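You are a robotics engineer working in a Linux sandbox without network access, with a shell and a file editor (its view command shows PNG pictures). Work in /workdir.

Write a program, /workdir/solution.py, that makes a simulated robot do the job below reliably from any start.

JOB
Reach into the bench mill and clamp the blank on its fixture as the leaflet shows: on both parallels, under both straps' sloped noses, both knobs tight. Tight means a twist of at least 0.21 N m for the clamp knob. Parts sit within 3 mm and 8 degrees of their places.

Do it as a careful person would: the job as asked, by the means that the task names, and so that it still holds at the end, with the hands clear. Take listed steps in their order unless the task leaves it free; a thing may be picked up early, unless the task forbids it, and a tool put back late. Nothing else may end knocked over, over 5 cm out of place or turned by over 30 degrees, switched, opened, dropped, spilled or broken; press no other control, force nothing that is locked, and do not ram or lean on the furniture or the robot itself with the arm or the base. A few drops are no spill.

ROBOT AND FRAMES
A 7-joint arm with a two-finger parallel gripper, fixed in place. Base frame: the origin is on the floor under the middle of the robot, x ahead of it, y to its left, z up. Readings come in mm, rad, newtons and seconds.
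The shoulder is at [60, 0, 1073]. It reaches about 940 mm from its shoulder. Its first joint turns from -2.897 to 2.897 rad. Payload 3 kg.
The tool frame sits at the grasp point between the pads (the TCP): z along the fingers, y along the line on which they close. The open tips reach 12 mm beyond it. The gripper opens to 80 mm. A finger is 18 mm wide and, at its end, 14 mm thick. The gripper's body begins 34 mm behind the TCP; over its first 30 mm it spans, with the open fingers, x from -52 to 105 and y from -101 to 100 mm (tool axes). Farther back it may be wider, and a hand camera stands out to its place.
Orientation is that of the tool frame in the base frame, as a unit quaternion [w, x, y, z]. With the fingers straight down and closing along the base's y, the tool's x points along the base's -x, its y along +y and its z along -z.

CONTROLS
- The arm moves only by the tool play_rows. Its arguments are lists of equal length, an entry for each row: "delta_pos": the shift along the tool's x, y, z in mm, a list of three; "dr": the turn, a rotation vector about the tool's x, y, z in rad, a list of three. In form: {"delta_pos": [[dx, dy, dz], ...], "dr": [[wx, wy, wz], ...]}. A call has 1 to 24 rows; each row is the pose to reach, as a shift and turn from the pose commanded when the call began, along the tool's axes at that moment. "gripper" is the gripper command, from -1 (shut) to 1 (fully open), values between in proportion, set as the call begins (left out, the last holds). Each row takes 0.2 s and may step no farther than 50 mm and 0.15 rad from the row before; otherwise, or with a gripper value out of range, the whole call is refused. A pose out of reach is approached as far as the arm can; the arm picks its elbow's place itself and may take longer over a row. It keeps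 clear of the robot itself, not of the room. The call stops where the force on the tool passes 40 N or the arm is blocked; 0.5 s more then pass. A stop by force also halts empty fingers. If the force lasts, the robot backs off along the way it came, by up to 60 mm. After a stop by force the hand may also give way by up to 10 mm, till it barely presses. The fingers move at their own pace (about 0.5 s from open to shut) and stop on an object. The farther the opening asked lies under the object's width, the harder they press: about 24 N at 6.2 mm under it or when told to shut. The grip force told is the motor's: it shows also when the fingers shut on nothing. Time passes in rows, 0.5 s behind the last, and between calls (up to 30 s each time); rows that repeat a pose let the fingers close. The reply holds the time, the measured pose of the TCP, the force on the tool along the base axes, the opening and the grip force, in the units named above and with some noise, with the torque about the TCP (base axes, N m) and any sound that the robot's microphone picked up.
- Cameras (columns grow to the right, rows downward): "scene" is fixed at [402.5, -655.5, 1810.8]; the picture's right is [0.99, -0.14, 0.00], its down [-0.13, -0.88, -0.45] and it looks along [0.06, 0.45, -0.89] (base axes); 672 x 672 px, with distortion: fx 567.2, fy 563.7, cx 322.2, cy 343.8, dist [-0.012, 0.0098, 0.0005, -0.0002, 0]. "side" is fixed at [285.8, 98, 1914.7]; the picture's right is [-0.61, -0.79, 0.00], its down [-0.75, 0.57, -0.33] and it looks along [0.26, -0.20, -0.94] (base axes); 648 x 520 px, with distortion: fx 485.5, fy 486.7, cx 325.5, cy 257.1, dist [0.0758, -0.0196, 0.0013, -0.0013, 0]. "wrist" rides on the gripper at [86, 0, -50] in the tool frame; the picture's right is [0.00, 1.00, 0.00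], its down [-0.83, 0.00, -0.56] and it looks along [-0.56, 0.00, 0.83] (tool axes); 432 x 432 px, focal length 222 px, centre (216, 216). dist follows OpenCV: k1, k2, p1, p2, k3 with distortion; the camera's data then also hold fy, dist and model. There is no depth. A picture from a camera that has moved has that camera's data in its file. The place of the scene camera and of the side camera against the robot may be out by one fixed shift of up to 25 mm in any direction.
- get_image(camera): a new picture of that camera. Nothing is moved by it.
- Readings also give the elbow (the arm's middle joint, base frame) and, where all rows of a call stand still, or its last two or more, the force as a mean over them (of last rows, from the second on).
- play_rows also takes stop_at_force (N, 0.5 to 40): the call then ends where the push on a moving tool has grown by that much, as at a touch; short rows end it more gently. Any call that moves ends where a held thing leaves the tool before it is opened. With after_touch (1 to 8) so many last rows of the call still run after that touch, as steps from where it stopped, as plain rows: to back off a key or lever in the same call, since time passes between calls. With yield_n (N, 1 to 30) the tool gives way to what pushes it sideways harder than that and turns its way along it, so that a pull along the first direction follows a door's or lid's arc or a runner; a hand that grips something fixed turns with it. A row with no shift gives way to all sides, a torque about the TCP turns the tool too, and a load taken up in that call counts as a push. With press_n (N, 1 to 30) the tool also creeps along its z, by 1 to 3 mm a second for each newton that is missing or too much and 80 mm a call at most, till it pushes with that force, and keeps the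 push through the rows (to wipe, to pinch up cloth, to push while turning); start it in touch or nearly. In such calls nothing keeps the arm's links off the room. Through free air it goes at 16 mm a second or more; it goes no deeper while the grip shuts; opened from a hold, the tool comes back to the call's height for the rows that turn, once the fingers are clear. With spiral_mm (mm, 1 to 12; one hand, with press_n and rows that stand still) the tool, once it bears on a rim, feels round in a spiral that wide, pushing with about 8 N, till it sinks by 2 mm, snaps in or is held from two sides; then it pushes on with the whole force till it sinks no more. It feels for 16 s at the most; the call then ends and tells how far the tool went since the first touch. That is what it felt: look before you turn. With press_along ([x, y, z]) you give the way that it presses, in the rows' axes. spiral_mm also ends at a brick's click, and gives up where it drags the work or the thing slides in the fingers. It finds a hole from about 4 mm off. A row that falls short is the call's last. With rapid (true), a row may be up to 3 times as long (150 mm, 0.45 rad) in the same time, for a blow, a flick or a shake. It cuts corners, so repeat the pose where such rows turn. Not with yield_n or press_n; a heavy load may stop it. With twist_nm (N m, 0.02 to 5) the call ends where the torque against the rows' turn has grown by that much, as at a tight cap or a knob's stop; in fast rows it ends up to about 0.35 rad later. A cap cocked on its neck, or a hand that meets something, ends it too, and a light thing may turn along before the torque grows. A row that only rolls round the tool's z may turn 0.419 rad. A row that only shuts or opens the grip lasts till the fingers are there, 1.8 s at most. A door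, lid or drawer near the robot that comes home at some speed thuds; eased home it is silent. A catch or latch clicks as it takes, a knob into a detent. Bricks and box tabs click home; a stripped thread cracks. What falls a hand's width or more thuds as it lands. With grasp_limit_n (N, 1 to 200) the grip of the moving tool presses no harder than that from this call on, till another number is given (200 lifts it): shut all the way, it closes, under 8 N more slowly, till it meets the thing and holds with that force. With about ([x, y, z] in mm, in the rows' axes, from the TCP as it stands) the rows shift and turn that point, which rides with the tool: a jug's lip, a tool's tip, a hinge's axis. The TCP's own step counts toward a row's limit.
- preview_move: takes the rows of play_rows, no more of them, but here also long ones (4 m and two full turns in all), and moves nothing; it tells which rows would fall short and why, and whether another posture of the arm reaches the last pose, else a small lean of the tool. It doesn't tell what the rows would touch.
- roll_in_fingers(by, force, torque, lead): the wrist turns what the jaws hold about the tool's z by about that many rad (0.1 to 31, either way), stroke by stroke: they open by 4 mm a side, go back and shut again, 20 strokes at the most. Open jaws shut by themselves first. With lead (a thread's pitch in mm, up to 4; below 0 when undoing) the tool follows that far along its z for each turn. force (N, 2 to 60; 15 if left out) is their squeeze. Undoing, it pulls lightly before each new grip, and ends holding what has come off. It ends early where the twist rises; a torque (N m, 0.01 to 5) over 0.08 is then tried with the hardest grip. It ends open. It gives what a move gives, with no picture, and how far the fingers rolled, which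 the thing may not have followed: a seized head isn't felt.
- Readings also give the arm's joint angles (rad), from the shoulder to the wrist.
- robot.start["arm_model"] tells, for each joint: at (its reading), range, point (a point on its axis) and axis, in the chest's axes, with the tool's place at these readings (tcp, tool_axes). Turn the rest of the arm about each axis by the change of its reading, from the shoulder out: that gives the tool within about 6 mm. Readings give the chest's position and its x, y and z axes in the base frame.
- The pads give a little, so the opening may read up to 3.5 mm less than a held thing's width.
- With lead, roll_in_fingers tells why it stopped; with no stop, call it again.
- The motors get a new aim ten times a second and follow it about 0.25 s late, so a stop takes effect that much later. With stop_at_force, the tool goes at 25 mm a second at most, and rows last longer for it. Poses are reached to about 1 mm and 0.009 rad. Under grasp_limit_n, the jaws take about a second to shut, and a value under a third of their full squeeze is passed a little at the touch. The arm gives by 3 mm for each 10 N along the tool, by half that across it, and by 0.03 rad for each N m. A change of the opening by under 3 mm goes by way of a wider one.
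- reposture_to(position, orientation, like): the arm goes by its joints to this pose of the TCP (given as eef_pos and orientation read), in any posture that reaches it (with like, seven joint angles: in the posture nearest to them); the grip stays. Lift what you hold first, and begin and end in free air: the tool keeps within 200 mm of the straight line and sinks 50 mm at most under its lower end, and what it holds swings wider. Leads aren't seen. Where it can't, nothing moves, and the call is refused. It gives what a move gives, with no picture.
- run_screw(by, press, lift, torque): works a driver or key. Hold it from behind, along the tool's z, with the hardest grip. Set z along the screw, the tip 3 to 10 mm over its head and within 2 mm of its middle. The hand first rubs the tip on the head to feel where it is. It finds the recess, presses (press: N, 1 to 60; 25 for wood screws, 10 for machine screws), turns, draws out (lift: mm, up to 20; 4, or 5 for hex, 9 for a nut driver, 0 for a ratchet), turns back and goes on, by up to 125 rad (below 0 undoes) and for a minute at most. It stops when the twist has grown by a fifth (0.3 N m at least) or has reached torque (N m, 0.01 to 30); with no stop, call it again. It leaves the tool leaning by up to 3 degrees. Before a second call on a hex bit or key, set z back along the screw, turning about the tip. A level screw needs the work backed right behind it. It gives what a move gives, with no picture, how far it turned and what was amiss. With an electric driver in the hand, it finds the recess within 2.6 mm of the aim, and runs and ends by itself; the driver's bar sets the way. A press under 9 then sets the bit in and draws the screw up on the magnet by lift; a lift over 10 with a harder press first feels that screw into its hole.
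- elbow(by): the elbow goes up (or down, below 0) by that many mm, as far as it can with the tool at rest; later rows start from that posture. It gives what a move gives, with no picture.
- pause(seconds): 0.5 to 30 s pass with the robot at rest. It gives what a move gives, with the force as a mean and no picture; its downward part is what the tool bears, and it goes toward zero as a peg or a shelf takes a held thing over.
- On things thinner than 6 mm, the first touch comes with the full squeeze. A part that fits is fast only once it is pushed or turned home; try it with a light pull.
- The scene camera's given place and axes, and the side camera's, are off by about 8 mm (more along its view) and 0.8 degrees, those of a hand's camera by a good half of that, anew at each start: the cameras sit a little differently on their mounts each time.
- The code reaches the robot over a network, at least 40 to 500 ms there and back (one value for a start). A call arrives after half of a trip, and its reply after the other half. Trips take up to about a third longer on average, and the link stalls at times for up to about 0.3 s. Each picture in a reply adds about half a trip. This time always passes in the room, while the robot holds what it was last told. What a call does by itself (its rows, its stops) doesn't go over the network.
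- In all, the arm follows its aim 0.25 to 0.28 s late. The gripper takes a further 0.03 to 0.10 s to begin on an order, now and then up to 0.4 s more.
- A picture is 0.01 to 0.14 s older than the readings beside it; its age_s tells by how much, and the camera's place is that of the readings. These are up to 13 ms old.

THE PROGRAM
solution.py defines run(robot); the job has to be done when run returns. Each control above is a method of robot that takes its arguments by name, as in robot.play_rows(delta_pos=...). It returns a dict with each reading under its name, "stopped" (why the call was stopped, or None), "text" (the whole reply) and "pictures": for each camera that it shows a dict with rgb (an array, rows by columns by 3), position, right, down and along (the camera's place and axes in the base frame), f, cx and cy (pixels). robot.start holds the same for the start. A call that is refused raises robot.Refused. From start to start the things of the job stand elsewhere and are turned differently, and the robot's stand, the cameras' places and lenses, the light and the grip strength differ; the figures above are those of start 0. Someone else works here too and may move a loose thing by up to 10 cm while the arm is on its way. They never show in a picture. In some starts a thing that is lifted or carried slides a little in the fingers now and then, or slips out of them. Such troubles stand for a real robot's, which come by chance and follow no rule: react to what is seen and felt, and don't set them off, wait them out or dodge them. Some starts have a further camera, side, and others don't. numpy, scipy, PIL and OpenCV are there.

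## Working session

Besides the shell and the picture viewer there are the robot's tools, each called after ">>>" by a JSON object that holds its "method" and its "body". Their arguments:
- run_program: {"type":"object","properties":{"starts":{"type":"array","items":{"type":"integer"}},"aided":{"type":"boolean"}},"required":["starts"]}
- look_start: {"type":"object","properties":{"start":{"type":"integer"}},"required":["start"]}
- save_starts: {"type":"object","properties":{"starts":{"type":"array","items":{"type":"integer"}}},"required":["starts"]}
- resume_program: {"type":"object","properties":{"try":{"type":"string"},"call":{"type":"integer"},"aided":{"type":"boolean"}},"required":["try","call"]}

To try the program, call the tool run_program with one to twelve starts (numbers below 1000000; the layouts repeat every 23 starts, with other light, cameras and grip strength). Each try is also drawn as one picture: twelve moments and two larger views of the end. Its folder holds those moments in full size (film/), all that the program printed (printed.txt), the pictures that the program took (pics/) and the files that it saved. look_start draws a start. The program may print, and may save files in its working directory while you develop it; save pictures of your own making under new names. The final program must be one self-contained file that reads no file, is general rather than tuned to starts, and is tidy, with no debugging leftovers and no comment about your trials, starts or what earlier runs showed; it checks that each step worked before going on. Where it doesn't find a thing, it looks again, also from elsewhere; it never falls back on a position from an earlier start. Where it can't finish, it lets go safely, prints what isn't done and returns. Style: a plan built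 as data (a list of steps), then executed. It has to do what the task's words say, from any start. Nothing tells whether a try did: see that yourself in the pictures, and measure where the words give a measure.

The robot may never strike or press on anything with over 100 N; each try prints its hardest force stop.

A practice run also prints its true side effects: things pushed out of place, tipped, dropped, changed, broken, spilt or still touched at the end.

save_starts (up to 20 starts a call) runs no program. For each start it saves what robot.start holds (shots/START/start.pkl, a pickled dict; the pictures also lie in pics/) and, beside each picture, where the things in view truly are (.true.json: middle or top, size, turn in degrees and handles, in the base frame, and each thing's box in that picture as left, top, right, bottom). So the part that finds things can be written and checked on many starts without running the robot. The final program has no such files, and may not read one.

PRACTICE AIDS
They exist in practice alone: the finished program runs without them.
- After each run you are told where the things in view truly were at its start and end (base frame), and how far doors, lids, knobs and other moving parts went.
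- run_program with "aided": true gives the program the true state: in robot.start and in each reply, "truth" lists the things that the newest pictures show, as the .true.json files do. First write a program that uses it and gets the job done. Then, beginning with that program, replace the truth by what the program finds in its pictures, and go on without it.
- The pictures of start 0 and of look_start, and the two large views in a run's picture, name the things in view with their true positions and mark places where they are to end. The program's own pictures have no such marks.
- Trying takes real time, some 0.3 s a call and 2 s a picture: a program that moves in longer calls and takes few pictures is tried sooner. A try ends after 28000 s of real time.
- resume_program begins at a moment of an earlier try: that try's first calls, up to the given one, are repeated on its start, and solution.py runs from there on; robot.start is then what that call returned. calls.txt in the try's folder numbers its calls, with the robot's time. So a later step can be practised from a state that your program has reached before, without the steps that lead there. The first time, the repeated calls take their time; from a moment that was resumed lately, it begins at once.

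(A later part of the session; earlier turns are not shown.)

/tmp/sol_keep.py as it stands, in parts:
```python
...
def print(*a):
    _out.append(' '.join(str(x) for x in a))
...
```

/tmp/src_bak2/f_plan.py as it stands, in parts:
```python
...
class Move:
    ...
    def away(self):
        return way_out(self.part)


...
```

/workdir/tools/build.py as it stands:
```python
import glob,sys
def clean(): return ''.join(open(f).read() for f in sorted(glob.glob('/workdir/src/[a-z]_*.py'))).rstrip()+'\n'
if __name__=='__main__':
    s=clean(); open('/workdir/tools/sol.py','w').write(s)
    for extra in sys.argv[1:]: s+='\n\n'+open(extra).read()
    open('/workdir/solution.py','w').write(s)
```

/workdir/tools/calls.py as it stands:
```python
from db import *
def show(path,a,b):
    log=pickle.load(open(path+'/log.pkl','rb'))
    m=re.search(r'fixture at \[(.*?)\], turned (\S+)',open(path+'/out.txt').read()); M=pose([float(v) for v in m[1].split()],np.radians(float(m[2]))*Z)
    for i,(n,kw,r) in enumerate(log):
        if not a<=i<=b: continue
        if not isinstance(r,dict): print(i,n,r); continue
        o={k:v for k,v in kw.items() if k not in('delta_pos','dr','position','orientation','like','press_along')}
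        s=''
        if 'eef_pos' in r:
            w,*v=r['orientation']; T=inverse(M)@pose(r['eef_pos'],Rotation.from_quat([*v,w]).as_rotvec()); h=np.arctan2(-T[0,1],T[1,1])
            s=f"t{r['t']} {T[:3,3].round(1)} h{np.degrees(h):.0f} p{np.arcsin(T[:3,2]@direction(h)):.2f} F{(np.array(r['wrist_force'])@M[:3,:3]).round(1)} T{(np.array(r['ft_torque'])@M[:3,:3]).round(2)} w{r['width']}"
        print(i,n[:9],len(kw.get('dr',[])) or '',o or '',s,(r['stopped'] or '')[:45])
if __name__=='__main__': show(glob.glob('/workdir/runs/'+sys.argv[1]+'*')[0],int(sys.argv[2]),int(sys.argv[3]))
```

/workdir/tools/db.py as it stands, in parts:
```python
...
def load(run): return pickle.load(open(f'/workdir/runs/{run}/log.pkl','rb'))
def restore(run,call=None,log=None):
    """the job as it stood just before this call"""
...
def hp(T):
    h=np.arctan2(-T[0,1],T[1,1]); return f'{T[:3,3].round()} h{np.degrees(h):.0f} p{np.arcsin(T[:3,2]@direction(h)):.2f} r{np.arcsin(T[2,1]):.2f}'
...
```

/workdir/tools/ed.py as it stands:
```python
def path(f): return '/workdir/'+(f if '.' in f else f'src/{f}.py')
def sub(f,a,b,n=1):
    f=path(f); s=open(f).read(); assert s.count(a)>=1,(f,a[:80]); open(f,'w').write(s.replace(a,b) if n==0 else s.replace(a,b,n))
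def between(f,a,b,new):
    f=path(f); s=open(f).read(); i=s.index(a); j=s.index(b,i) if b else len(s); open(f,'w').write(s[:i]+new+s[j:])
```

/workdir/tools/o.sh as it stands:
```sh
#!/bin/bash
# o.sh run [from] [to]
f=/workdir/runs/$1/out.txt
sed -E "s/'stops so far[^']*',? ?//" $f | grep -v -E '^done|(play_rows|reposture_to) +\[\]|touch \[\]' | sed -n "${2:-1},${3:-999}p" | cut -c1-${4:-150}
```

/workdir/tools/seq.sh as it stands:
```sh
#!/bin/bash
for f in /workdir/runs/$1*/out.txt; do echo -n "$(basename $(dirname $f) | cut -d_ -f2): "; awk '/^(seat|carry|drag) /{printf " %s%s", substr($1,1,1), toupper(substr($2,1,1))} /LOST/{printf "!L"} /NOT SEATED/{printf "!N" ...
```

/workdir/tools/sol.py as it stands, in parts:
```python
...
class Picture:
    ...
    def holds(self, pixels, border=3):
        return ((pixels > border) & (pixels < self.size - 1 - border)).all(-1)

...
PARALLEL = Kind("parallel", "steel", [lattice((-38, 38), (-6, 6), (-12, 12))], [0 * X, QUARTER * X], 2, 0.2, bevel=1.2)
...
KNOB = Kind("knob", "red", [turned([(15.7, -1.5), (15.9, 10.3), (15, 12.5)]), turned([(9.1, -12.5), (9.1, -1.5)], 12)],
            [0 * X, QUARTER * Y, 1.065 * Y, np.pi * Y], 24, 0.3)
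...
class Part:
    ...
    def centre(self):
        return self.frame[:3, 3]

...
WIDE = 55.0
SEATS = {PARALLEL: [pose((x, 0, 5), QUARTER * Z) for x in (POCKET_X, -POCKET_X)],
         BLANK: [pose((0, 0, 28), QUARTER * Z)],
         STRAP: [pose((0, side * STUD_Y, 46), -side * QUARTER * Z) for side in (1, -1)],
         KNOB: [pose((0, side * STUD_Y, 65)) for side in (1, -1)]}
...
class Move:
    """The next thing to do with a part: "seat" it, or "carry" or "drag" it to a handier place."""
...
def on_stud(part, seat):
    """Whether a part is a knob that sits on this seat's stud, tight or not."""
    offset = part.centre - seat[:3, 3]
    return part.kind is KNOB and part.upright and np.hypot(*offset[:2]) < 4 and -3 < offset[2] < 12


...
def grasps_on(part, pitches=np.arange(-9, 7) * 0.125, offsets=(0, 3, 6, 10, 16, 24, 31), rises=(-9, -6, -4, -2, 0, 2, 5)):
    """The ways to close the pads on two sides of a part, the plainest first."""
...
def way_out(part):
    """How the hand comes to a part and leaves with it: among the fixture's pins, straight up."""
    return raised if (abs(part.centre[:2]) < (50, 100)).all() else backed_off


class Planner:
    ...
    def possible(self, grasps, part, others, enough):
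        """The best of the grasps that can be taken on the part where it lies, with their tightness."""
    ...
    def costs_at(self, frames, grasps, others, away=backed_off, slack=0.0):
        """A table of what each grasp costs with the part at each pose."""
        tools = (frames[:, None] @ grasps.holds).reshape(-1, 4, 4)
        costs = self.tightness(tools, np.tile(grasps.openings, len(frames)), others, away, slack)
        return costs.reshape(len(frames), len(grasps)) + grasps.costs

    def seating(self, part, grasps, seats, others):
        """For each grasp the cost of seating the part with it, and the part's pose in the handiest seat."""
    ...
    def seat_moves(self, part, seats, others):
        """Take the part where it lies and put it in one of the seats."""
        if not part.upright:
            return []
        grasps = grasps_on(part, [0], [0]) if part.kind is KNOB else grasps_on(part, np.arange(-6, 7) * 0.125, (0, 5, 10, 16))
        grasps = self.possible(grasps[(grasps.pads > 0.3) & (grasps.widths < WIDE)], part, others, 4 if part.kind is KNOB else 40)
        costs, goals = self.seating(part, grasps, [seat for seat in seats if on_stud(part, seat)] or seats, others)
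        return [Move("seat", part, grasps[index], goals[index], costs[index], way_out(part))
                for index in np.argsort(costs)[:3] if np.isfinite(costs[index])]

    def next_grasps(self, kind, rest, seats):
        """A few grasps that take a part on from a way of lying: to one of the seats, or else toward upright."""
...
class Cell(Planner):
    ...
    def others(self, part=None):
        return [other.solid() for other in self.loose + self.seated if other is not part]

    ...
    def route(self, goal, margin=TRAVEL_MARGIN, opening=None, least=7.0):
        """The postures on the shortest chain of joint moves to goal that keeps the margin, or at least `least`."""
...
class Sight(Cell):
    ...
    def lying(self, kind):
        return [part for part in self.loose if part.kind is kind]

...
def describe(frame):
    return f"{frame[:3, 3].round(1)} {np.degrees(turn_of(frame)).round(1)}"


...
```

>>> {"method": "run_program", "body": {"starts": [111,112,113,114,115,116,117,118,119,120,121,122], "aided": true}}

```text
start 111: the program ran to its end; ended at 844 s after 368 calls; force stops 0; side effects: none; picture: runs/031_start111/film.png
truly, at the start (base frame, mm): short blank middle [16.0, 775.0, 751.0], turned -63.0 degrees; short parallel middle [60.0, 678.0, 752.0], turned -138.0 degrees; clamp strap middle [405.0, 202.0, 747.0], turned 34.0 degrees; short parallel middle [-115.0, 708.0, 752.0], turned -109.0 degrees; clamp strap middle [525.0, 266.0, 747.0], turned -176.0 degrees; clamp knob middle [322.0, 234.0, 752.0], turned 30.0 degrees; clamp knob middle [643.0, 418.0, 752.0], turned 20.0 degrees
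truly, at the end (base frame, mm): short blank middle [297.0, 509.0, 868.0], turned -45.0 degrees; short parallel middle [285.0, 498.0, 845.0], turned 135.0 degrees; clamp strap middle [341.0, 465.0, 886.0], turned -45.0 degrees; short parallel middle [309.0, 521.0, 845.0], turned -45.0 degrees; clamp strap middle [254.0, 553.0, 886.0], turned 135.0 degrees; clamp knob middle [253.0, 553.0, 905.0], turned 129.0 degrees; clamp knob middle [341.0, 465.0, 905.0], turned -124.0 degrees
done: the hand clear

start 112: the program ran to its end; ended at 853 s after 370 calls; force stops 0; side effects: none; picture: runs/031_start112/film.png
truly, at the start (base frame, mm): short blank middle [417.0, 661.0, 751.0], turned -21.0 degrees; short parallel middle [453.0, 534.0, 752.0], turned -4.0 degrees; clamp strap middle [566.0, -65.0, 747.0], turned 48.0 degrees; short parallel middle [400.0, 318.0, 752.0], turned 69.0 degrees; clamp strap middle [649.0, -117.0, 747.0], turned 33.0 degrees; clamp knob middle [638.0, -212.0, 752.0], turned -37.0 degrees; clamp knob middle [474.0, 18.0, 752.0], turned 43.0 degrees
truly, at the end (base frame, mm): short blank middle [570.0, 251.0, 868.0], turned -91.0 degrees; short parallel middle [587.0, 250.0, 845.0], turned 91.0 degrees; clamp strap middle [571.0, 188.0, 886.0], turned -90.0 degrees; short parallel middle [553.0, 249.0, 845.0], turned 90.0 degrees; clamp strap middle [571.0, 311.0, 886.0], turned 90.0 degrees; clamp knob middle [570.0, 312.0, 905.0], turned 155.0 degrees; clamp knob middle [570.0, 188.0, 905.0], turned -91.0 degrees
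done: the hand clear

start 113: the program ran to its end; ended at 1056 s after 478 calls; force stops 0; side effects: none; picture: runs/031_start113/film.png
truly, at the start (base frame, mm): short blank middle [688.0, 28.0, 751.0], turned 161.0 degrees; short parallel middle [856.0, 71.0, 752.0], turned 121.0 degrees; clamp strap middle [256.0, -466.0, 747.0], turned 120.0 degrees; short parallel middle [754.0, 59.0, 752.0], turned 129.0 degrees; clamp strap middle [269.0, -326.0, 747.0], turned -63.0 degrees; clamp knob middle [477.0, -554.0, 752.0], turned 158.0 degrees; clamp knob middle [330.0, -299.0, 752.0], turned 119.0 degrees
truly, at the end (base frame, mm): short blank middle [579.0, -226.0, 868.0], turned -135.0 degrees; short parallel middle [592.0, -238.0, 845.0], turned 45.0 degrees; clamp strap middle [623.0, -183.0, 886.0], turned 45.0 degrees; short parallel middle [568.0, -215.0, 845.0], turned -135.0 degrees; clamp strap middle [536.0, -270.0, 886.0], turned -135.0 degrees; clamp knob middle [624.0, -183.0, 905.0], turned 13.0 degrees; clamp knob middle [536.0, -270.0, 905.0], turned 44.0 degrees
done: the hand clear

start 114: the program ran to its end; ended at 1075 s after 477 calls; force stops 0; side effects: none; picture: runs/031_start114/film.png
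truly, at the start (base frame, mm): short blank middle [863.0, 351.0, 751.0], turned 40.0 degrees; short parallel middle [903.0, 236.0, 752.0], turned 7.0 degrees; clamp strap middle [218.0, -314.0, 747.0], turned -29.0 degrees; short parallel middle [799.0, 177.0, 752.0], turned 161.0 degrees; clamp strap middle [527.0, -339.0, 747.0], turned -45.0 degrees; clamp knob middle [398.0, -84.0, 752.0], turned 110.0 degrees; clamp knob middle [617.0, -437.0, 752.0], turned 136.0 degrees
truly, at the end (base frame, mm): short blank middle [650.0, -86.0, 868.0], turned 44.0 degrees; short parallel middle [639.0, -73.0, 845.0], turned 45.0 degrees; clamp strap middle [694.0, -42.0, 886.0], turned 45.0 degrees; short parallel middle [663.0, -97.0, 845.0], turned 45.0 degrees; clamp strap middle [606.0, -128.0, 886.0], turned -135.0 degrees; clamp knob middle [607.0, -129.0, 905.0], turned -110.0 degrees; clamp knob middle [694.0, -41.0, 905.0], turned 46.0 degrees
done: the hand clear

start 115: the program ran to its end; ended at 1069 s after 476 calls; force stops 0; side effects: none; picture: runs/031_start115/film.png
truly, at the start (base frame, mm): short blank middle [879.0, 141.0, 751.0], turned 82.0 degrees; short parallel middle [767.0, 28.0, 752.0], turned 105.0 degrees; clamp strap middle [473.0, -425.0, 747.0], turned -67.0 degrees; short parallel middle [852.0, -27.0, 752.0], turned -50.0 degrees; clamp strap middle [294.0, -351.0, 747.0], turned -55.0 degrees; clamp knob middle [533.0, -505.0, 752.0], turned -101.0 degrees; clamp knob middle [522.0, -604.0, 752.0], turned -39.0 degrees
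truly, at the end (base frame, mm): short blank middle [650.0, -227.0, 868.0], turned 44.0 degrees; short parallel middle [663.0, -239.0, 845.0], turned 45.0 degrees; clamp strap middle [607.0, -271.0, 886.0], turned -135.0 degrees; short parallel middle [638.0, -215.0, 845.0], turned -135.0 degrees; clamp strap middle [695.0, -183.0, 886.0], turned 45.0 degrees; clamp knob middle [694.0, -183.0, 905.0], turned -159.0 degrees; clamp knob middle [607.0, -270.0, 905.0], turned 15.0 degrees
done: the hand clear

start 116: the program ran to its end; ended at 958 s after 397 calls; force stops 0; side effects: none; picture: runs/031_start116/film.png
truly, at the start (base frame, mm): short blank middle [365.0, 699.0, 751.0], turned -86.0 degrees; short parallel middle [359.0, 518.0, 752.0], turned 93.0 degrees; clamp strap middle [473.0, 83.0, 747.0], turned -152.0 degrees; short parallel middle [485.0, 667.0, 752.0], turned 61.0 degrees; clamp strap middle [555.0, 147.0, 747.0], turned -149.0 degrees; clamp knob middle [631.0, -20.0, 752.0], turned -152.0 degrees; clamp knob middle [640.0, 91.0, 752.0], turned 105.0 degrees
truly, at the end (base frame, mm): short blank middle [520.0, 401.0, 868.0], turned -89.0 degrees; clamp strap middle [520.0, 462.0, 886.0], turned 90.0 degrees; short parallel middle [503.0, 400.0, 845.0], turned 90.0 degrees; clamp strap middle [520.0, 338.0, 886.0], turned -90.0 degrees; clamp knob middle [520.0, 462.0, 905.0], turned -66.0 degrees; clamp knob middle [520.0, 338.0, 905.0], turned 146.0 degrees
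done: the hand clear

start 117: the program ran to its end; ended at 928 s after 372 calls; force stops 0; side effects: none; picture: runs/031_start117/film.png
truly, at the start (base frame, mm): short blank middle [405.0, 693.0, 751.0], turned -43.0 degrees; short parallel middle [420.0, 598.0, 752.0], turned 151.0 degrees; clamp strap middle [357.0, 23.0, 747.0], turned -42.0 degrees; short parallel middle [296.0, 669.0, 752.0], turned 141.0 degrees; clamp knob middle [323.0, 88.0, 752.0], turned 6.0 degrees; clamp knob middle [429.0, -128.0, 752.0], turned -27.0 degrees
truly, at the end (base frame, mm): short blank middle [470.0, 350.0, 868.0], turned -90.0 degrees; short parallel middle [453.0, 350.0, 845.0], turned -90.0 degrees; clamp strap middle [470.0, 412.0, 886.0], turned 90.0 degrees; short parallel middle [487.0, 350.0, 845.0], turned 90.0 degrees; clamp strap middle [470.0, 289.0, 886.0], turned -90.0 degrees; clamp knob middle [470.0, 288.0, 905.0], turned -115.0 degrees; clamp knob middle [470.0, 412.0, 905.0], turned 159.0 degrees
done: the hand clear

start 118: the program ran to its end; ended at 843 s after 339 calls; force stops 0; side effects: none; picture: runs/031_start118/film.png
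truly, at the start (base frame, mm): short blank middle [512.0, 699.0, 751.0], turned 18.0 degrees; short parallel middle [575.0, 497.0, 752.0], turned -116.0 degrees; short parallel middle [437.0, 599.0, 752.0], turned -60.0 degrees; clamp strap middle [518.0, -45.0, 747.0], turned -2.0 degrees; clamp knob middle [409.0, -64.0, 752.0], turned 47.0 degrees; clamp knob middle [411.0, 15.0, 752.0], turned -75.0 degrees
truly, at the end (base frame, mm): short blank middle [570.0, 250.0, 868.0], turned 90.0 degrees; short parallel middle [553.0, 250.0, 845.0], turned 90.0 degrees; clamp strap middle [570.0, 311.0, 886.0], turned 90.0 degrees; short parallel middle [587.0, 250.0, 845.0], turned -90.0 degrees; clamp strap middle [570.0, 188.0, 886.0], turned -91.0 degrees; clamp knob middle [570.0, 312.0, 905.0], turned -4.0 degrees; clamp knob middle [570.0, 188.0, 905.0], turned -177.0 degrees
done: the hand clear

start 119: the program ran to its end; ended at 801 s after 353 calls; force stops 0; side effects: none; picture: runs/031_start119/film.png
truly, at the start (base frame, mm): short blank middle [594.0, -192.0, 751.0], turned 130.0 degrees; short parallel middle [766.0, -357.0, 752.0], turned 133.0 degrees; clamp strap middle [65.0, -691.0, 747.0], turned 39.0 degrees; short parallel middle [478.0, -239.0, 752.0], turned -145.0 degrees; clamp strap middle [244.0, -771.0, 747.0], turned 146.0 degrees; clamp knob middle [176.0, -581.0, 752.0], turned 24.0 degrees; clamp knob middle [144.0, -778.0, 752.0], turned 34.0 degrees
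truly, at the end (base frame, mm): short blank middle [474.0, -474.0, 868.0], turned 44.0 degrees; short parallel middle [486.0, -486.0, 845.0], turned -135.0 degrees; clamp strap middle [517.0, -430.0, 886.0], turned 45.0 degrees; short parallel middle [462.0, -462.0, 845.0], turned -135.0 degrees; clamp strap middle [430.0, -518.0, 886.0], turned -135.0 degrees; clamp knob middle [517.0, -430.0, 905.0], turned -143.0 degrees; clamp knob middle [430.0, -518.0, 905.0], turned 164.0 degrees
done: the hand clear

start 120: the program ran to its end; ended at 934 s after 397 calls; force stops 0; side effects: none; picture: runs/031_start120/film.png
truly, at the start (base frame, mm): short blank middle [165.0, 392.0, 751.0], turned -43.0 degrees; short parallel middle [51.0, 518.0, 752.0], turned 114.0 degrees; clamp strap middle [522.0, 155.0, 747.0], turned -63.0 degrees; short parallel middle [145.0, 580.0, 752.0], turned -166.0 degrees; clamp strap middle [654.0, 177.0, 747.0], turned 46.0 degrees; clamp knob middle [657.0, 83.0, 752.0], turned 155.0 degrees; clamp knob middle [689.0, 299.0, 752.0], turned 46.0 degrees
truly, at the end (base frame, mm): short blank middle [368.0, 438.0, 868.0], turned -45.0 degrees; short parallel middle [380.0, 450.0, 845.0], turned 135.0 degrees; clamp strap middle [325.0, 482.0, 886.0], turned 135.0 degrees; short parallel middle [355.0, 426.0, 845.0], turned -45.0 degrees; clamp strap middle [412.0, 395.0, 886.0], turned -45.0 degrees; clamp knob middle [324.0, 482.0, 905.0], turned -11.0 degrees; clamp knob middle [411.0, 395.0, 905.0], turned 97.0 degrees
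done: the hand clear

start 121: the program ran to its end; ended at 876 s after 381 calls; force stops 1, the hardest at 40 N; side effects: none; picture: runs/031_start121/film.png
truly, at the start (base frame, mm): short blank middle [835.0, -420.0, 751.0], turned 110.0 degrees; short parallel middle [714.0, -521.0, 752.0], turned 81.0 degrees; clamp strap middle [71.0, -385.0, 747.0], turned 168.0 degrees; short parallel middle [684.0, -344.0, 752.0], turned -171.0 degrees; clamp strap middle [162.0, -649.0, 747.0], turned 145.0 degrees; clamp knob middle [-22.0, -663.0, 752.0], turned 22.0 degrees; clamp knob middle [128.0, -523.0, 752.0], turned -28.0 degrees
truly, at the end (base frame, mm): short blank middle [401.0, -520.0, 868.0], turned 180.0 degrees; short parallel middle [400.0, -503.0, 845.0], turned -180.0 degrees; clamp strap middle [338.0, -520.0, 886.0], turned 180.0 degrees; short parallel middle [400.0, -537.0, 845.0], turned 180.0 degrees; clamp strap middle [462.0, -520.0, 886.0], turned 0.0 degrees; clamp knob middle [462.0, -520.0, 905.0], turned -121.0 degrees; clamp knob middle [338.0, -520.0, 905.0], turned -174.0 degrees
done: the hand clear

start 122: the program ran to its end; ended at 1143 s after 491 calls; force stops 0; side effects: none; picture: runs/031_start122/film.png
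truly, at the start (base frame, mm): short blank middle [556.0, 720.0, 751.0], turned -19.0 degrees; short parallel middle [482.0, 521.0, 752.0], turned 52.0 degrees; clamp strap middle [395.0, 148.0, 747.0], turned 82.0 degrees; short parallel middle [630.0, 501.0, 752.0], turned 7.0 degrees; clamp strap middle [547.0, -126.0, 747.0], turned -76.0 degrees; clamp knob middle [462.0, -72.0, 752.0], turned -12.0 degrees
truly, at the end (base frame, mm): short blank middle [570.0, 251.0, 868.0], turned -90.0 degrees; short parallel middle [587.0, 250.0, 845.0], turned 90.0 degrees; clamp strap middle [570.0, 188.0, 886.0], turned -90.0 degrees; short parallel middle [553.0, 251.0, 845.0], turned 90.0 degrees; clamp strap middle [570.0, 312.0, 886.0], turned 90.0 degrees; clamp knob middle [570.0, 312.0, 905.0], turned -152.0 degrees; clamp knob middle [570.0, 188.0, 905.0], turned 166.0 degrees
done: the hand clear
```

```bash
cd /workdir; grep -h -E "tugged" runs/031_*/out.txt | cut -c1-80; grep -h "bears a" runs/031_*/out.txt | awk '{printf $7" "}'; echo; tools/seq.sh 031 | cut -c1-260; grep -n -E "40 N|passed|blocked|given up" runs/031_*/out.txt | cut -c1-200; grep -c "seat parallel" runs/031_start116/out.txt; grep -A7 "seat parallel" runs/031_start116/out.txt | grep seen
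```

```text
   tugged True [-0.1 -0.1 -0.9] 31.3 [0.1, -1.3, -1.6]
   tugged True [-0.1  0.2 -0.5] 31.4 [3.1, 2.7, 0.0]
   tugged True [-1.1  0.1 -0.5] 31.4 [-0.9, -0.2, -1.2]
   tugged True [-0.8  0.3 -0.8] 31.3 [-4.6, 0.7, -0.7]
   tugged True [-1.1  0.6 -0.9] 31.5 [-2.1, 0.6, -1.1]
   tugged True [-1.1  0.8 -2.1] 31.3 [-0.9, 0.7, -1.3]
   tugged True [-0.6 -0.  -0.6] 31.1 [-1.7, 1.2, -2.4]
   tugged True [-1.1  0.6 -0.4] 31.0 [-0.1, 0.7, 0.0]
   tugged True [ 0.4 -0.3 -0.7] 31.6 [-0.2, 0.3, 1.0]
   tugged True [-0.6  0.5 -0.5] 31.2 [-0.6, -0.3, -0.7]
   tugged True [-1.7 -0.1 -1. ] 31.0 [-1.2, -0.1, -1.0]
   tugged True [-1.2 -0.  -0.4] 31.0 [-0.5, 0.9, -1.5]
   tugged True [ 0.2 -0.1 -0.4] 31.4 [0.2, -0.8, -0.1]
   tugged True [ 2.2 -0.2 -0.3] 31.0 [4.3, 1.1, -1.3]
   tugged True [ 0.5 -0.2 -0.5] 30.8 [-0.5, 0.9, -0.7]
   tugged True [-1.1  0.5 -0.5] 31.1 [-1.4, -0.2, -1.1]
   tugged True [ 0.7 -0.4 -0.6] 30.8 [1.2, -3.8, -0.4]
   tugged True [-1.1  2.1 -0.4] 31.1 [-0.3, 3.0, -0.5]
   tugged True [-0.1 -0.1 -0.5] 31.1 [0.7, -1.3, -0.7]
   tugged True [-1.3  1.4 -0.7] 31.1 [-0.7, -0.1, -0.2]
   tugged True [ 0.1  0.2 -2.2] 31.0 [-0.3, -1.1, -2.9]
   tugged True [ 0.1 -0.  -0.5] 30.9 [0.0, -1.5, 0.0]
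   tugged True [-0.4  0.  -0.8] 31.5 [-0.3, -0.5, -0.6]
   tugged True [ 0.2  0.1 -0.5] 31.3 [1.0, -0.7, 0.1]
0.41 0.39 it it 0.40 0.38 it 0.43 0.43 it 0.39 0.45 it 0.48 0.34 0.41 0.42 0.39 0.43 it 0.49 0.39 it 0.42 0.39 0.38 0.39 0.50 0.44 it 0.41 0.50 
start111:  sP cP sP sB sS dS sS cK sK+ cK sK+
start112:  cP sP~ dP dP dP sP~ sB~ sS sS sK+ cK sK+
start113:  sP cP sP dB sB sS dS sS!L cS cS sS~ cK sK!L cK sK+ cK cK? cK? cK sK+
start114:  cP cP cP cP cP cP cP sP~ dP sP sB~ sS dS sS? sS cK? cK cK sK+ cK sK+
start115:  cP sP dP cP? sP!L(r)!N sP dB sB sS dS sS~ cK!L cK sK+ cK sK+
start116:  cP sP dP cP cP sP sB~ sS dS sS sK+ cK sK+
start117:  sP dP sP!L cP sP sB sS? cS? sS dS? dS sS sK+ cK sK+
start118:  sP dP sP sB sS dS sS~ sK+ cK sK+
start119:  cP cP sP cP sP cB sB sS sS~ sK+ sK+
start120:  cP sP cP sP dB sB~ sS sS cS sS sK+ cK sK+
start121:  cP sP cP sP cB sB sS!L sS cS sS sK+ sK+
start122:  cP sP dP sP dB sB sS dS sS!T!L sS? sS~!N cS sS!N cS cS sS sK+ cK sK+
runs/031_start112/out.txt:98:a knob bears a twist of 0.40 N m
runs/031_start121/out.txt:72:   #263 play_rows stopped in row 3: the force on the tool passed its limit at 40 N (the readings are from after the stop) 
2
   seen [-0.4 -0.3  0. ] [-2.   0.2 -0.1] 0.67
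   seen [-0.8 -0.2 -0.5] [-3.9  0.3  0.1] 0.63
```

```bash
cd /workdir; sed -n 60,90p runs/031_start121/out.txt | cut -c1-170; python3 tools/calls.py 031_start121 256 268 | cut -c1-200; echo; grep -n "seat strap" runs/031_start122/out.txt; tools/o.sh 031_start122 | sed -n '/seat strap/,/seat knob/p' | sed -n '8,75p' | cut -c1-130
```

```text
seat strap [  80. -400.  -93.] [ 0. 62. 46.] 11 w 24.0 t 398.0
   refined [-0.3 -0.1 -0. ] [-0.   0.  -0.2] 0.8
   gripped 24.0 31.3
   brought 24.0 [ 0.3 -0.  -2.9] [-0.  -1.5 -0. ] 0.5
   lowered [0.4 0.3 0.4] [-0.2 -0.3 -0.2] [-0.4, -0.4, 0.2]
   alikes [0.73, 0.73, 0.56, 0.55, 0.58, 0.58, 0.49, 0.53]
   seen [-0.4  0.3  0. ] [ 0.9  0.  -0.2] 0.73
done: both straps on their studs, noses on the blank
seat knob [ 143. -421.  -87.] [ 0. 62. 65.] 7 w 32.0 t 443.8
   refined [-0.7  0.   0. ] [ 0.  -0.   0.4] 0.89
   gripped 31.0 30.9
   brought 31.0 [ 0.7  0.2 -0.4] [ 0.  -0.1  0. ] 0.66
   #263 play_rows stopped in row 3: the force on the tool passed its limit at 40 N (the readings are from after the stop) 
   lowered [0.4 0.6 7.9] [ 0.5 -0.5 -0.1] [0.5, 1.0, -0.7]
   started [ 0.1  0.2 -2.2] 31.0 [-1.5, 3.0, 3.4] [-0.12, -0.15, 0.01] None
   tugged True [ 0.1  0.2 -2.2] 31.0 [-0.3, -1.1, -2.9]
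   #270 roll_in_fingers  ['fingers rolled: 2.985', 'strokes: 2']
   rolled [-0.4 62.1 77.1] 48.5 [-0.5  0.6 -0.5  1.8  0.3  0.9  0.6] [-0.3, 0.0, 1.1] 508.2
   #273 roll_in_fingers  ['fingers rolled: 2.985', 'strokes: 2']
   rolled [-0.4 62.  76.9] 48.5 [-0.5  0.6 -0.5  1.8  0.3  0.9  0.6] [0.3, -0.4, -0.2] 521.5
   #276 roll_in_fingers  ['fingers rolled: 2.985', 'strokes: 2']
   rolled [-0.1 62.1 76.5] 48.4 [-0.5  0.6 -0.5  1.8  0.3  0.9  0.6] [0.0, -0.4, 0.3] 534.6
   #279 roll_in_fingers  ['fingers rolled: 2.985', 'strokes: 2']
   rolled [ 0.  61.9 74.5] 49.1 [-0.5  0.6 -0.5  1.8  0.3  0.9  0.6] [-0.3, 0.0, 1.0] 547.6
   #282 roll_in_fingers  ['fingers rolled: 2.985', 'strokes: 2']
   rolled [ 0.  62.1 75. ] 48.3 [-0.5  0.6 -0.5  1.8  0.3  0.9  0.6] [0.1, 0.2, 0.0] 560.9
   #285 roll_in_fingers  ['fingers rolled: 2.985', 'strokes: 2']
   rolled [-0.6 61.8 74.5] 48.3 [-0.5  0.6 -0.5  1.8  0.3  0.9  0.6] [0.4, -0.5, -0.4] 573.9
   #288 roll_in_fingers  ['fingers rolled: 2.985', 'strokes: 2']
   rolled [ 0.2 61.8 74. ] 48.6 [-0.5  0.6 -0.5  1.8  0.3  0.9  0.6] [0.1, 0.0, 0.2] 587.0
   #291 roll_in_fingers  ['fingers rolled: 2.985', 'strokes: 2']
256 play_rows 12  t479.3 [-105.2 -129.9  159.9] h155 p0.00 F[ 0.2  0.1 -0.7] T[-0.02 -0.01  0.  ] w31.0 
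257 reposture   t480.6 [-105.2 -129.7  160.7] h155 p0.00 F[0.  0.6 0.2] T[-0.   -0.01  0.01] w31.0 
258 play_rows 9  t483.0 [-0.1 61.6 97.2] h166 p0.00 F[-0.5  1.   0.2] T[0.02 0.03 0.01] w31.0 
259 reposture   t484.0 [ 0.  62.3 98.2] h166 p0.00 F[ 0.5  0.6 -0.2] T[-0.01  0.03  0.  ] w31.0 
260 get_image  {'camera': 'wrist'}  
261 play_rows 2  t485.3 [ 0.  62.2 90.3] h166 p0.00 F[ 0.1  1.1 -0.2] T[-0.   -0.03  0.02] w31.0 
262 play_rows 3 {'stop_at_force': 4.0} t486.6 [ 0.1 62.1 81.5] h166 p0.00 F[ 0.1 -0.1 -0.8] T[ 0.01 -0.    0.03] w31.0 
263 play_rows 10 {'stop_at_force': 4.0} t487.6 [ 0.  61.6 80.1] h166 p0.01 F[-1.   0.5 -0.7] T[-0.01  0.01  0.01] w31.1 stopped in row 3: the force on the tool passe
264 play_rows 14 {'press_n': 4} t491.0 [ 0.1 61.8 77.9] h-8 p-0.01 F[-3.  -1.5  3.4] T[ 0.15 -0.12  0.01] w31.0 
265 play_rows 6 {'stop_at_force': 9} t492.7 [ 0.1 61.8 77.9] h-8 p-0.01 F[ 1.1 -0.3 -2.9] T[ 0.07 -0.02  0.01] w31.0 stopped in row 6: the force on the tool chang
266 play_rows 2  t493.8 [ 0.1 61.8 77.9] h-8 p-0.01 F[-1.2 -1.8  0.9] T[0.12 0.03 0.  ] w31.0 
267 play_rows 3 {'gripper': 0.17500000000000004} t495.2 [ 0.1 61.8 77.9] h-8 p-0.01 F[0.3 0.2 0.5] T[-0.   -0.02 -0.01] w47.3 
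268 play_rows 13  t498.4 [-0.1 61.9 78.3] h153 p0.01 F[-0.2 -0.5 -0.1] T[ 0.01 -0.01 -0.04] w47.3 

43:seat strap [ -24. -376.  -93.] [ 0. 62. 46.] 11 w 24.0 t 303.8
56:seat strap [-193. -240.  -93.] [  0. -62.  46.] 14 w 24.0 t 398.2
62:seat strap [-158. -260.  -93.] [  0. -62.  46.] 11 w 24.0 t 423.2
64:seat strap [-157. -258.  -93.] [  0. -62.  46.] 17 w 24.0 t 429.2
79:seat strap [ -40. -321.  -93.] [  0. -62.  46.] 12 w 24.0 t 510.1
97:seat strap [ -42. -359.  -93.] [  0. -62.  46.] 11 w 24.0 t 620.6
drag strap [-176. -102.  -93.] [-193. -241.  -93.] 85 w 0.0 t 366.6
   refined [-0.5  0.6 -0. ] [ 0.   0.  -0.8] 0.6
   touched [-1.  -1.   2.2] [-0.2  0.1 -0.2]
   dragged [ -6.  -49.6  -0.1] [0.6, 1.4, 6.0]
   dragged [-11.6 -92.8  -0.2] [0.0, 3.8, 9.9]
   dragged [ -17.1 -138.7    0.1] [1.4, 2.0, 6.4]
seat strap [-193. -240.  -93.] [  0. -62.  46.] 14 w 24.0 t 398.2
   refined [ 0.9 -0.1 -0. ] [-0.   0.  -0.1] 0.82
   gripped 24.0 30.7
   #205 play_rows  ['heard: thud']
   LOST strap after 4.1 at [-150. -241.   61.]
a strap slipped out of the fingers
seat strap [-158. -260.  -93.] [  0. -62.  46.] 11 w 24.0 t 423.2
   not there
seat strap [-157. -258.  -93.] [  0. -62.  46.] 17 w 24.0 t 429.2
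   refined [0.5 0.1 0. ] [-0.   0.   0.1] 0.58
   gripped 24.1 31.8
   brought 24.1 [ 0.7 -0.  -1.4] [-0.  -0.1  0. ] 0.51
   lowered [-0.   0.3 20.1] [-0.1 -0.1 -0.2] [-1.4, 0.6, 0.6]
   #230 play_rows stopped in row 3: it sank and bears again, or is held from two sides ['the tool went since the first touch: [0.2
   spiral [-2.  -0.1 -2.9] [-0.1  0.8 -0.4] [-1.0, 0.0, -0.1]
   alikes [0.63, 0.65, 0.73, 0.73, 0.65, 0.65, 0.56, 0.56]
   seen [ 0.8  0.1 -2.2] [-179.4    0.8    8.3] 0.77
   NOT SEATED [ -0.1 -61.2  43.8] [125.3 124.2  -6.2]
carry strap [ -0. -61.  44.] [ -40. -320.  -92.] 215 w 24.0 t 477.2
   refined [ 0. -0. -0.] [0. 0. 0.] 0.77
   gripped 24.2 30.6
   brought 24.2 [ 0.  -0.  -0.2] [0.  0.2 0. ] 0.44
   lowered [-0.4  0.5  0.5] [0.2 0.  0.1] [0.7, 0.1, 0.1]
seat strap [ -40. -321.  -93.] [  0. -62.  46.] 12 w 24.0 t 510.1
   refined [-0.  -0.1  0. ] [ 0.  -0.   0.2] 0.72
   gripped 23.8 31.4
   brought 23.8 [ 0.  -0.  -0.2] [-0.  -0.1 -0. ] 0.4
   lowered [ 0.3 -0.2  0. ] [-0.1  0.  -0.2] [-0.4, -0.9, 0.3]
   alikes [0.61, 0.61, 0.65, 0.64, 0.72, 0.73, 0.6, 0.6]
   seen [ 0.2 -0.  -0.7] [  0.9 179.4   0.8] 0.77
   NOT SEATED [  0.  -61.8  45.3] [-126.6  127.9    1.1]
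carry strap [  0. -62.  45.] [   0. -360.  -87.] 138 w 61.0 t 554.4
   refined [-0. -0.  0.] [ 0.  0. -0.] 0.77
   gripped 60.5 30.8
   brought 60.5 [-0.  -0.7  0.5] [-3.4 -0.   0. ] 0.43
   lowered [-0.3 -1.   0.1] [ 0.  -0.1 -0.1] [-1.2, -1.1, 0.1]
carry strap [   3. -361.  -88.] [ -40. -360.  -89.] 39 w 61.0 t 589.2
   refined [ 0.5 -0.   0.9] [ 0.  -0.4 -0. ] 0.79
   gripped 60.9 30.7
   brought 60.6 [-0.  -0.5 -1.3] [-0.  0. -0.] 0.71
   lowered [-0.   0.1  0.1] [-0.1 -0.  -0. ] [-0.2, 0.2, 0.5]
seat strap [ -42. -359.  -93.] [  0. -62.  46.] 11 w 24.0 t 620.6
   refined [ 0.1 -0.6 -0. ] [ 0.   0.  -0.2] 0.83
   gripped 24.0 30.7
   brought 24.0 [ 0.1 -0.  -0.3] [-0.  -0.2 -0. ] 0.49
   lowered [-0.1 -0.1  0.1] [0.  0.1 0.1] [0.4, -0.4, -0.4]
   alikes [0.73, 0.74, 0.59, 0.65, 0.58, 0.65, 0.52, 0.59]
   seen [-0.3 -0.1 -0.4] [ 0.2 -0.  -0.3] 0.74
seat knob [-109. -323.  -87.] [ 0. 62. 65.] 7 w 32.0 t 667.2
```

```bash
cd /workdir; tools/o.sh 031_start114 | sed -n '2,36p' | cut -c1-130
```

```text
carry parallel [-49. 404. -88.] [-80. 360. -88.] 15 w 12.0 t 51.9
   refined [-1.2 -0.2 -0. ] [0.  0.  0.4] 0.69
   gripped 11.6 33.0
   brought 11.6 [ 0.7  0.  -0.6] [ 0. -0. -0.] 0.5
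   lowered [-0.2  0.4 -0.5] [-0.1 -0.1 -0.1] [0.9, 0.5, 0.9]
carry parallel [-81. 360. -88.] [-80. 360. -88.] 7 w 12.0 t 78.8
   refined [-2.2 -0.4 -0. ] [-0.  -0.  -0.9] 0.59
   gripped 11.8 32.5
   brought 11.8 [ 0.1  0.  -0.4] [ 0.  -1.2 -0. ] 0.71
   lowered [0.3 0.  0.2] [-0.1  0.2 -0. ] [-0.2, 0.2, -1.5]
carry parallel [-81. 360. -88.] [-80. 360. -88.] 7 w 12.0 t 108.8
   refined [-0.4  0.   0. ] [-0.  -0.  -0.1] 0.49
   gripped 11.7 32.8
   brought 11.7 [ 0.2  0.  -0.7] [-0.  -1.1 -0. ] 0.6
   lowered [-0.9  0.2 -0.4] [ 0.2 -0.1  0.1] [-0.5, 0.6, -0.3]
carry parallel [-79. 361. -88.] [-80. 360. -88.] 7 w 12.0 t 130.9
   refined [ 2.  -0.1  0. ] [-0.  -0.   0.7] 0.7
   gripped 11.7 33.7
   brought 11.7 [-0.7 -0.  -0.6] [-0.   0.2 -0. ] 0.71
   lowered [-0.2 -0.7 -0.4] [-0.   0.2 -0.3] [-0.3, -0.4, -0.3]
carry parallel [-81. 360. -88.] [-80. 360. -88.] 7 w 12.0 t 161.1
   refined [-0.6  0.2 -0. ] [0. 0. 0.] 0.6
   gripped 11.8 33.0
   brought 11.8 [-0.7 -0.  -0.6] [-0.  -0.1 -0. ] 0.66
   lowered [ 0.3  0.7 -0.1] [-0.  -0.1 -0.4] [-0.5, -0.6, 0.3]
carry parallel [-81. 359. -88.] [-80. 360. -88.] 7 w 12.0 t 183.6
   refined [ 0.5 -0.2  0. ] [-0.  -0.   0.4] 0.74
   gripped 11.8 32.8
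   brought 11.8 [ 0.1 -0.  -0.2] [-0.  -0.8 -0. ] 0.59
   lowered [-0.1  0.2  0.6] [ 0.  -0.2 -0.2] [-0.5, 0.0, 0.2]
carry parallel [-82. 290. -88.] [-160.  320.  -88.] 23 w 76.0 t 206.3
   refined [-1.1 -0.1 -0. ] [-0.  -0.   0.5] 0.76
   gripped 75.8 33.1
   brought 75.8 [-0.   0.8 -0.1] [ 1.  0. -0.] 0.55
   lowered [ 0.4 -0.2 -0.5] [-0.  0.  0.] [-0.8, -0.1, -0.4]
```

```bash
cd /workdir/tools; export OMP_NUM_THREADS=1 OPENBLAS_NUM_THREADS=1; cat > /tmp/k1.py <<'E'
from db import *
run='031_start114'; log=load(run)
for t in (78.8,108.8):
  call=[i for i,l in enumerate(log) if isinstance(l[2],dict) and l[2].get('t',0)>=t-0.01][0]
  j=restore(run,call+2,log)
  print([ (p.kind.name,describe(p.frame)) for p in j.loose if p.centre[1]>0])
  for part in j.lying(PARALLEL):
    if part.centre[1]<340: continue
    o=j.others(part)
    g=grasps_on(part, np.arange(-6, 7) * 0.125, (0, 5, 10, 16)); g=j.possible(g[(g.pads>0.3)&(g.widths<55)],part,o,40)
    costs,goals=j.seating(part,g,SEATS[PARALLEL],o)
    for i in range(0,len(g),4): print('  ',hp(part.frame@g.holds[i]),g.costs[i].round(1),costs[i].round(1))
    f=j.next_grasps(PARALLEL,PARALLEL.rests[0],SEATS[PARALLEL]); print(f.costs, j.costs_at(part.frame[None],f,o),[hp(part.frame@h) for h in f.holds])
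    for m in j.seat_moves(part,SEATS[PARALLEL],o): print(m.cost,hp(m.tool),j.route(j.mill@m.away(m.tool),opening=m.grasp.openings) is not None)
E
PYTHONPATH=$PYTHONPATH:. timeout 300 python3 /tmp/k1.py
```

```text
[('parallel', '[-80.8 359.9 -88. ] [   0.     0.  -150.2]'), ('parallel', '[-82.5 290.2 -88. ] [   0.     0.  -154.2]'), ('blank', '[-159.3  457.3  -89. ] [ 0.  -0.  85.4]')]
   [-81. 360. -82.] h-150 p-0.25 r0.00 2.5 inf
   [-85. 357. -82.] h30 p0.13 r-0.00 2.5 inf
   [-81. 360. -82.] h-150 p-0.37 r0.00 3.8 inf
   [-85. 357. -82.] h-150 p-0.25 r0.00 3.8 inf
   [-89. 355. -82.] h30 p0.13 r-0.00 3.8 inf
   [-76. 362. -82.] h30 p0.25 r-0.00 3.8 inf
   [-81. 360. -78.] h-150 p-0.25 r0.00 4.4 inf
   [-81. 360. -82.] h-150 p-0.25 r0.00 4.5 inf
   [-85. 357. -82.] h30 p0.13 r-0.00 4.5 inf
   [-81. 360. -80.] h-150 p-0.50 r0.00 5.0 inf
[ 0.    0.    1.45  1.45 51.45 51.45] [[  inf   inf   inf  1.45 51.45   inf]] ['[-81. 360. -76.] h-150 p-0.00 r0.00', '[-81. 360. -76.] h30 p0.00 r-0.00', '[-81. 360. -76.] h-150 p0.25 r0.00', '[-81. 360. -76.] h30 p0.25 r-0.00', '[-81. 360. -76.] h-150 p-0.25 r0.00', '[-81. 360. -76.] h30 p-0.25 r-0.00']
[('parallel', '[-82.5 290.2 -88. ] [   0.     0.  -154.2]'), ('parallel', '[-80.9 360.1 -88. ] [   0.     0.  -150.7]'), ('blank', '[-157.7  457.7  -89. ] [ 0.  -0.  85.5]')]
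   [-81. 360. -82.] h-151 p-0.25 r0.00 2.5 inf
   [-85. 358. -80.] h29 p0.13 r-0.00 2.5 inf
   [-81. 360. -82.] h-151 p-0.37 r0.00 3.8 inf
   [-85. 358. -82.] h-151 p-0.25 r0.00 3.8 inf
   [-90. 355. -82.] h29 p0.13 r-0.00 3.8 inf
   [-77. 363. -82.] h29 p0.25 r-0.00 3.8 inf
   [-81. 360. -78.] h-151 p-0.25 r0.00 4.4 inf
   [-81. 360. -82.] h-151 p-0.25 r0.00 4.5 inf
   [-85. 358. -80.] h29 p0.13 r-0.00 4.5 inf
   [-81. 360. -80.] h-151 p-0.50 r0.00 5.0 inf
[ 0.    0.    1.45  1.45 51.45 51.45] [[  inf   inf   inf  1.45 51.45   inf]] ['[-81. 360. -76.] h-151 p-0.00 r0.00', '[-81. 360. -76.] h29 p0.00 r-0.00', '[-81. 360. -76.] h-151 p0.25 r0.00', '[-81. 360. -76.] h29 p0.25 r-0.00', '[-81. 360. -76.] h-151 p-0.25 r0.00', '[-81. 360. -76.] h29 p-0.25 r-0.00']
```

```bash
cd /workdir; cat > /tmp/e.py <<'E'
from ed import *
sub('f_plan','''        grasps = self.possible(grasps[(grasps.pads > 0.3) & (grasps.widths < WIDE)], part, others, 4 if part.kind is KNOB else 40)
        costs, goals = self.seating(part, grasps, [seat for seat in seats if on_stud(part, seat)] or seats, others)
        return [Move("seat", part, grasps[index], goals[index], costs[index], way_out(part))
                for index in np.argsort(costs)[:3] if np.isfinite(costs[index])]
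''','''        grasps = grasps[(grasps.pads > 0.3) & (grasps.widths < WIDE)]
        for enough in (4,) if part.kind is KNOB else (40, 400):
            some = self.possible(grasps, part, others, enough)
            costs, goals = self.seating(part, some, [seat for seat in seats if on_stud(part, seat)] or seats, others)
            if np.isfinite(costs).any() or len(some) < enough:
                break
        return [Move("seat", part, some[index], goals[index], costs[index], way_out(part))
                for index in np.argsort(costs)[:3] if np.isfinite(costs[index])]
''')
E
PYTHONPATH=$PYTHONPATH:tools python3 /tmp/e.py; python3 tools/build.py tools/logwrap.py; cd tools; export OMP_NUM_THREADS=1 OPENBLAS_NUM_THREADS=1; cat > /tmp/k1.py <<'E'
from db import *
import time
run='031_start114'; log=load(run)
for t in (51.9,78.8,206.3):
  call=[i for i,l in enumerate(log) if isinstance(l[2],dict) and l[2].get('t',0)>=t-0.01][0]
  j=restore(run,call+2,log)
  for part in j.lying(PARALLEL):
    o=j.others(part); t0=time.time(); ms=j.seat_moves(part,SEATS[PARALLEL],o); print(describe(part.frame),round(time.time()-t0,1))
    for m in ms: print(m.cost,hp(m.tool),m.grasp.pads,j.route(j.mill@m.away(m.tool),opening=m.grasp.openings) is not None)
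E
PYTHONPATH=$PYTHONPATH:. timeout 300 python3 /tmp/k1.py; cat t_sim.py
```

```text
[-81.1 289.  -88. ] [   0.    -0.  -154.5] 0.2
[-49.5 404.2 -88. ] [-0.  -0.  51.9] 0.8
21.783898481199383 [-56. 396. -74.] h52 p0.50 r-0.00 0.5 True
23.783898481199383 [-56. 396. -74.] h52 p0.50 r-0.00 0.5 True
25.5435098166795 [-56. 396. -71.] h52 p0.50 r-0.00 0.30952380952380953 True
[-80.8 359.9 -88. ] [   0.     0.  -150.2] 0.7
10.083091850008522 [-85. 357. -76.] h30 p0.13 r-0.00 0.5952380952380952 True
10.17832994524701 [-85. 357. -74.] h30 p0.13 r-0.00 0.5 True
10.384426587319204 [-81. 360. -76.] h30 p0.25 r-0.00 0.6190476190476191 True
[-82.5 290.2 -88. ] [   0.     0.  -154.2] 0.2
[-80.2 359.9 -88. ] [   0.     0.  -150.3] 0.6
10.08490731652352 [-85. 357. -76.] h30 p0.13 r-0.00 0.5952380952380952 True
10.180145411761757 [-85. 357. -74.] h30 p0.13 r-0.00 0.5 True
10.386240410544533 [-80. 360. -76.] h30 p0.25 r-0.00 0.6190476190476191 True
[-82.  290.1 -88. ] [   0.    -0.  -153.5] 0.2
from t_plan import *
def dsc(m):
    T=m.part.frame@m.grasp.holds; h=np.arctan2(-T[0,1],T[1,1])
    return f'h{np.degrees(h):.0f} p{np.arcsin(T[:3,2]@direction(h)):.2f} r{np.arcsin(T[2,1]):.1f} w{m.grasp.openings:.0f}'+(f' SLACK{m.slack:.1f}' if m.slack else '')
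def simulate(pl,parts):
    out=''; seated=[]; ok=True
    for kind in KINDS:
        seats=list(SEATS[kind]); n=0
        while seats:
            n+=1; t=time.time()
            m=next(pl.moves([p for p in parts if p.kind is kind],seats,parts+seated),None)
            if m is None or n>9:
                out+=f'!!{kind.name} {[p.centre[:2].round().tolist() for p in parts if p.kind is kind]} '; ok=False
                parts=[p for p in parts if p.kind is not kind]; seated+=[Part(kind,s) for s in seats]; break
            if m.way=='seat':
                out+=f'{kind.name[0]}{m.cost:.0f} '; parts.remove(m.part); seated.append(Part(kind,m.goal)); seats=[s for s in seats if np.linalg.norm(s[:3,3]-m.goal[:3,3])>1]
            else:
                out+=f'[{m.way[0]}{m.cost:.0f} {m.part.centre[0]:.0f},{m.part.centre[1]:.0f}>{m.goal[0,3]:.0f},{m.goal[1,3]:.0f} {dsc(m)}]'; m.part.frame=m.goal
    return out,ok
def one(s):
    pl,parts=setup(s); t=time.time()
    out,ok=simulate(pl,parts)
    return f'{s}: {out}{time.time()-t:.0f}s'
if __name__=='__main__':
    from multiprocessing import Pool
    for r in Pool(2).imap(one,eval(sys.argv[1])): print(r,flush=True)
```

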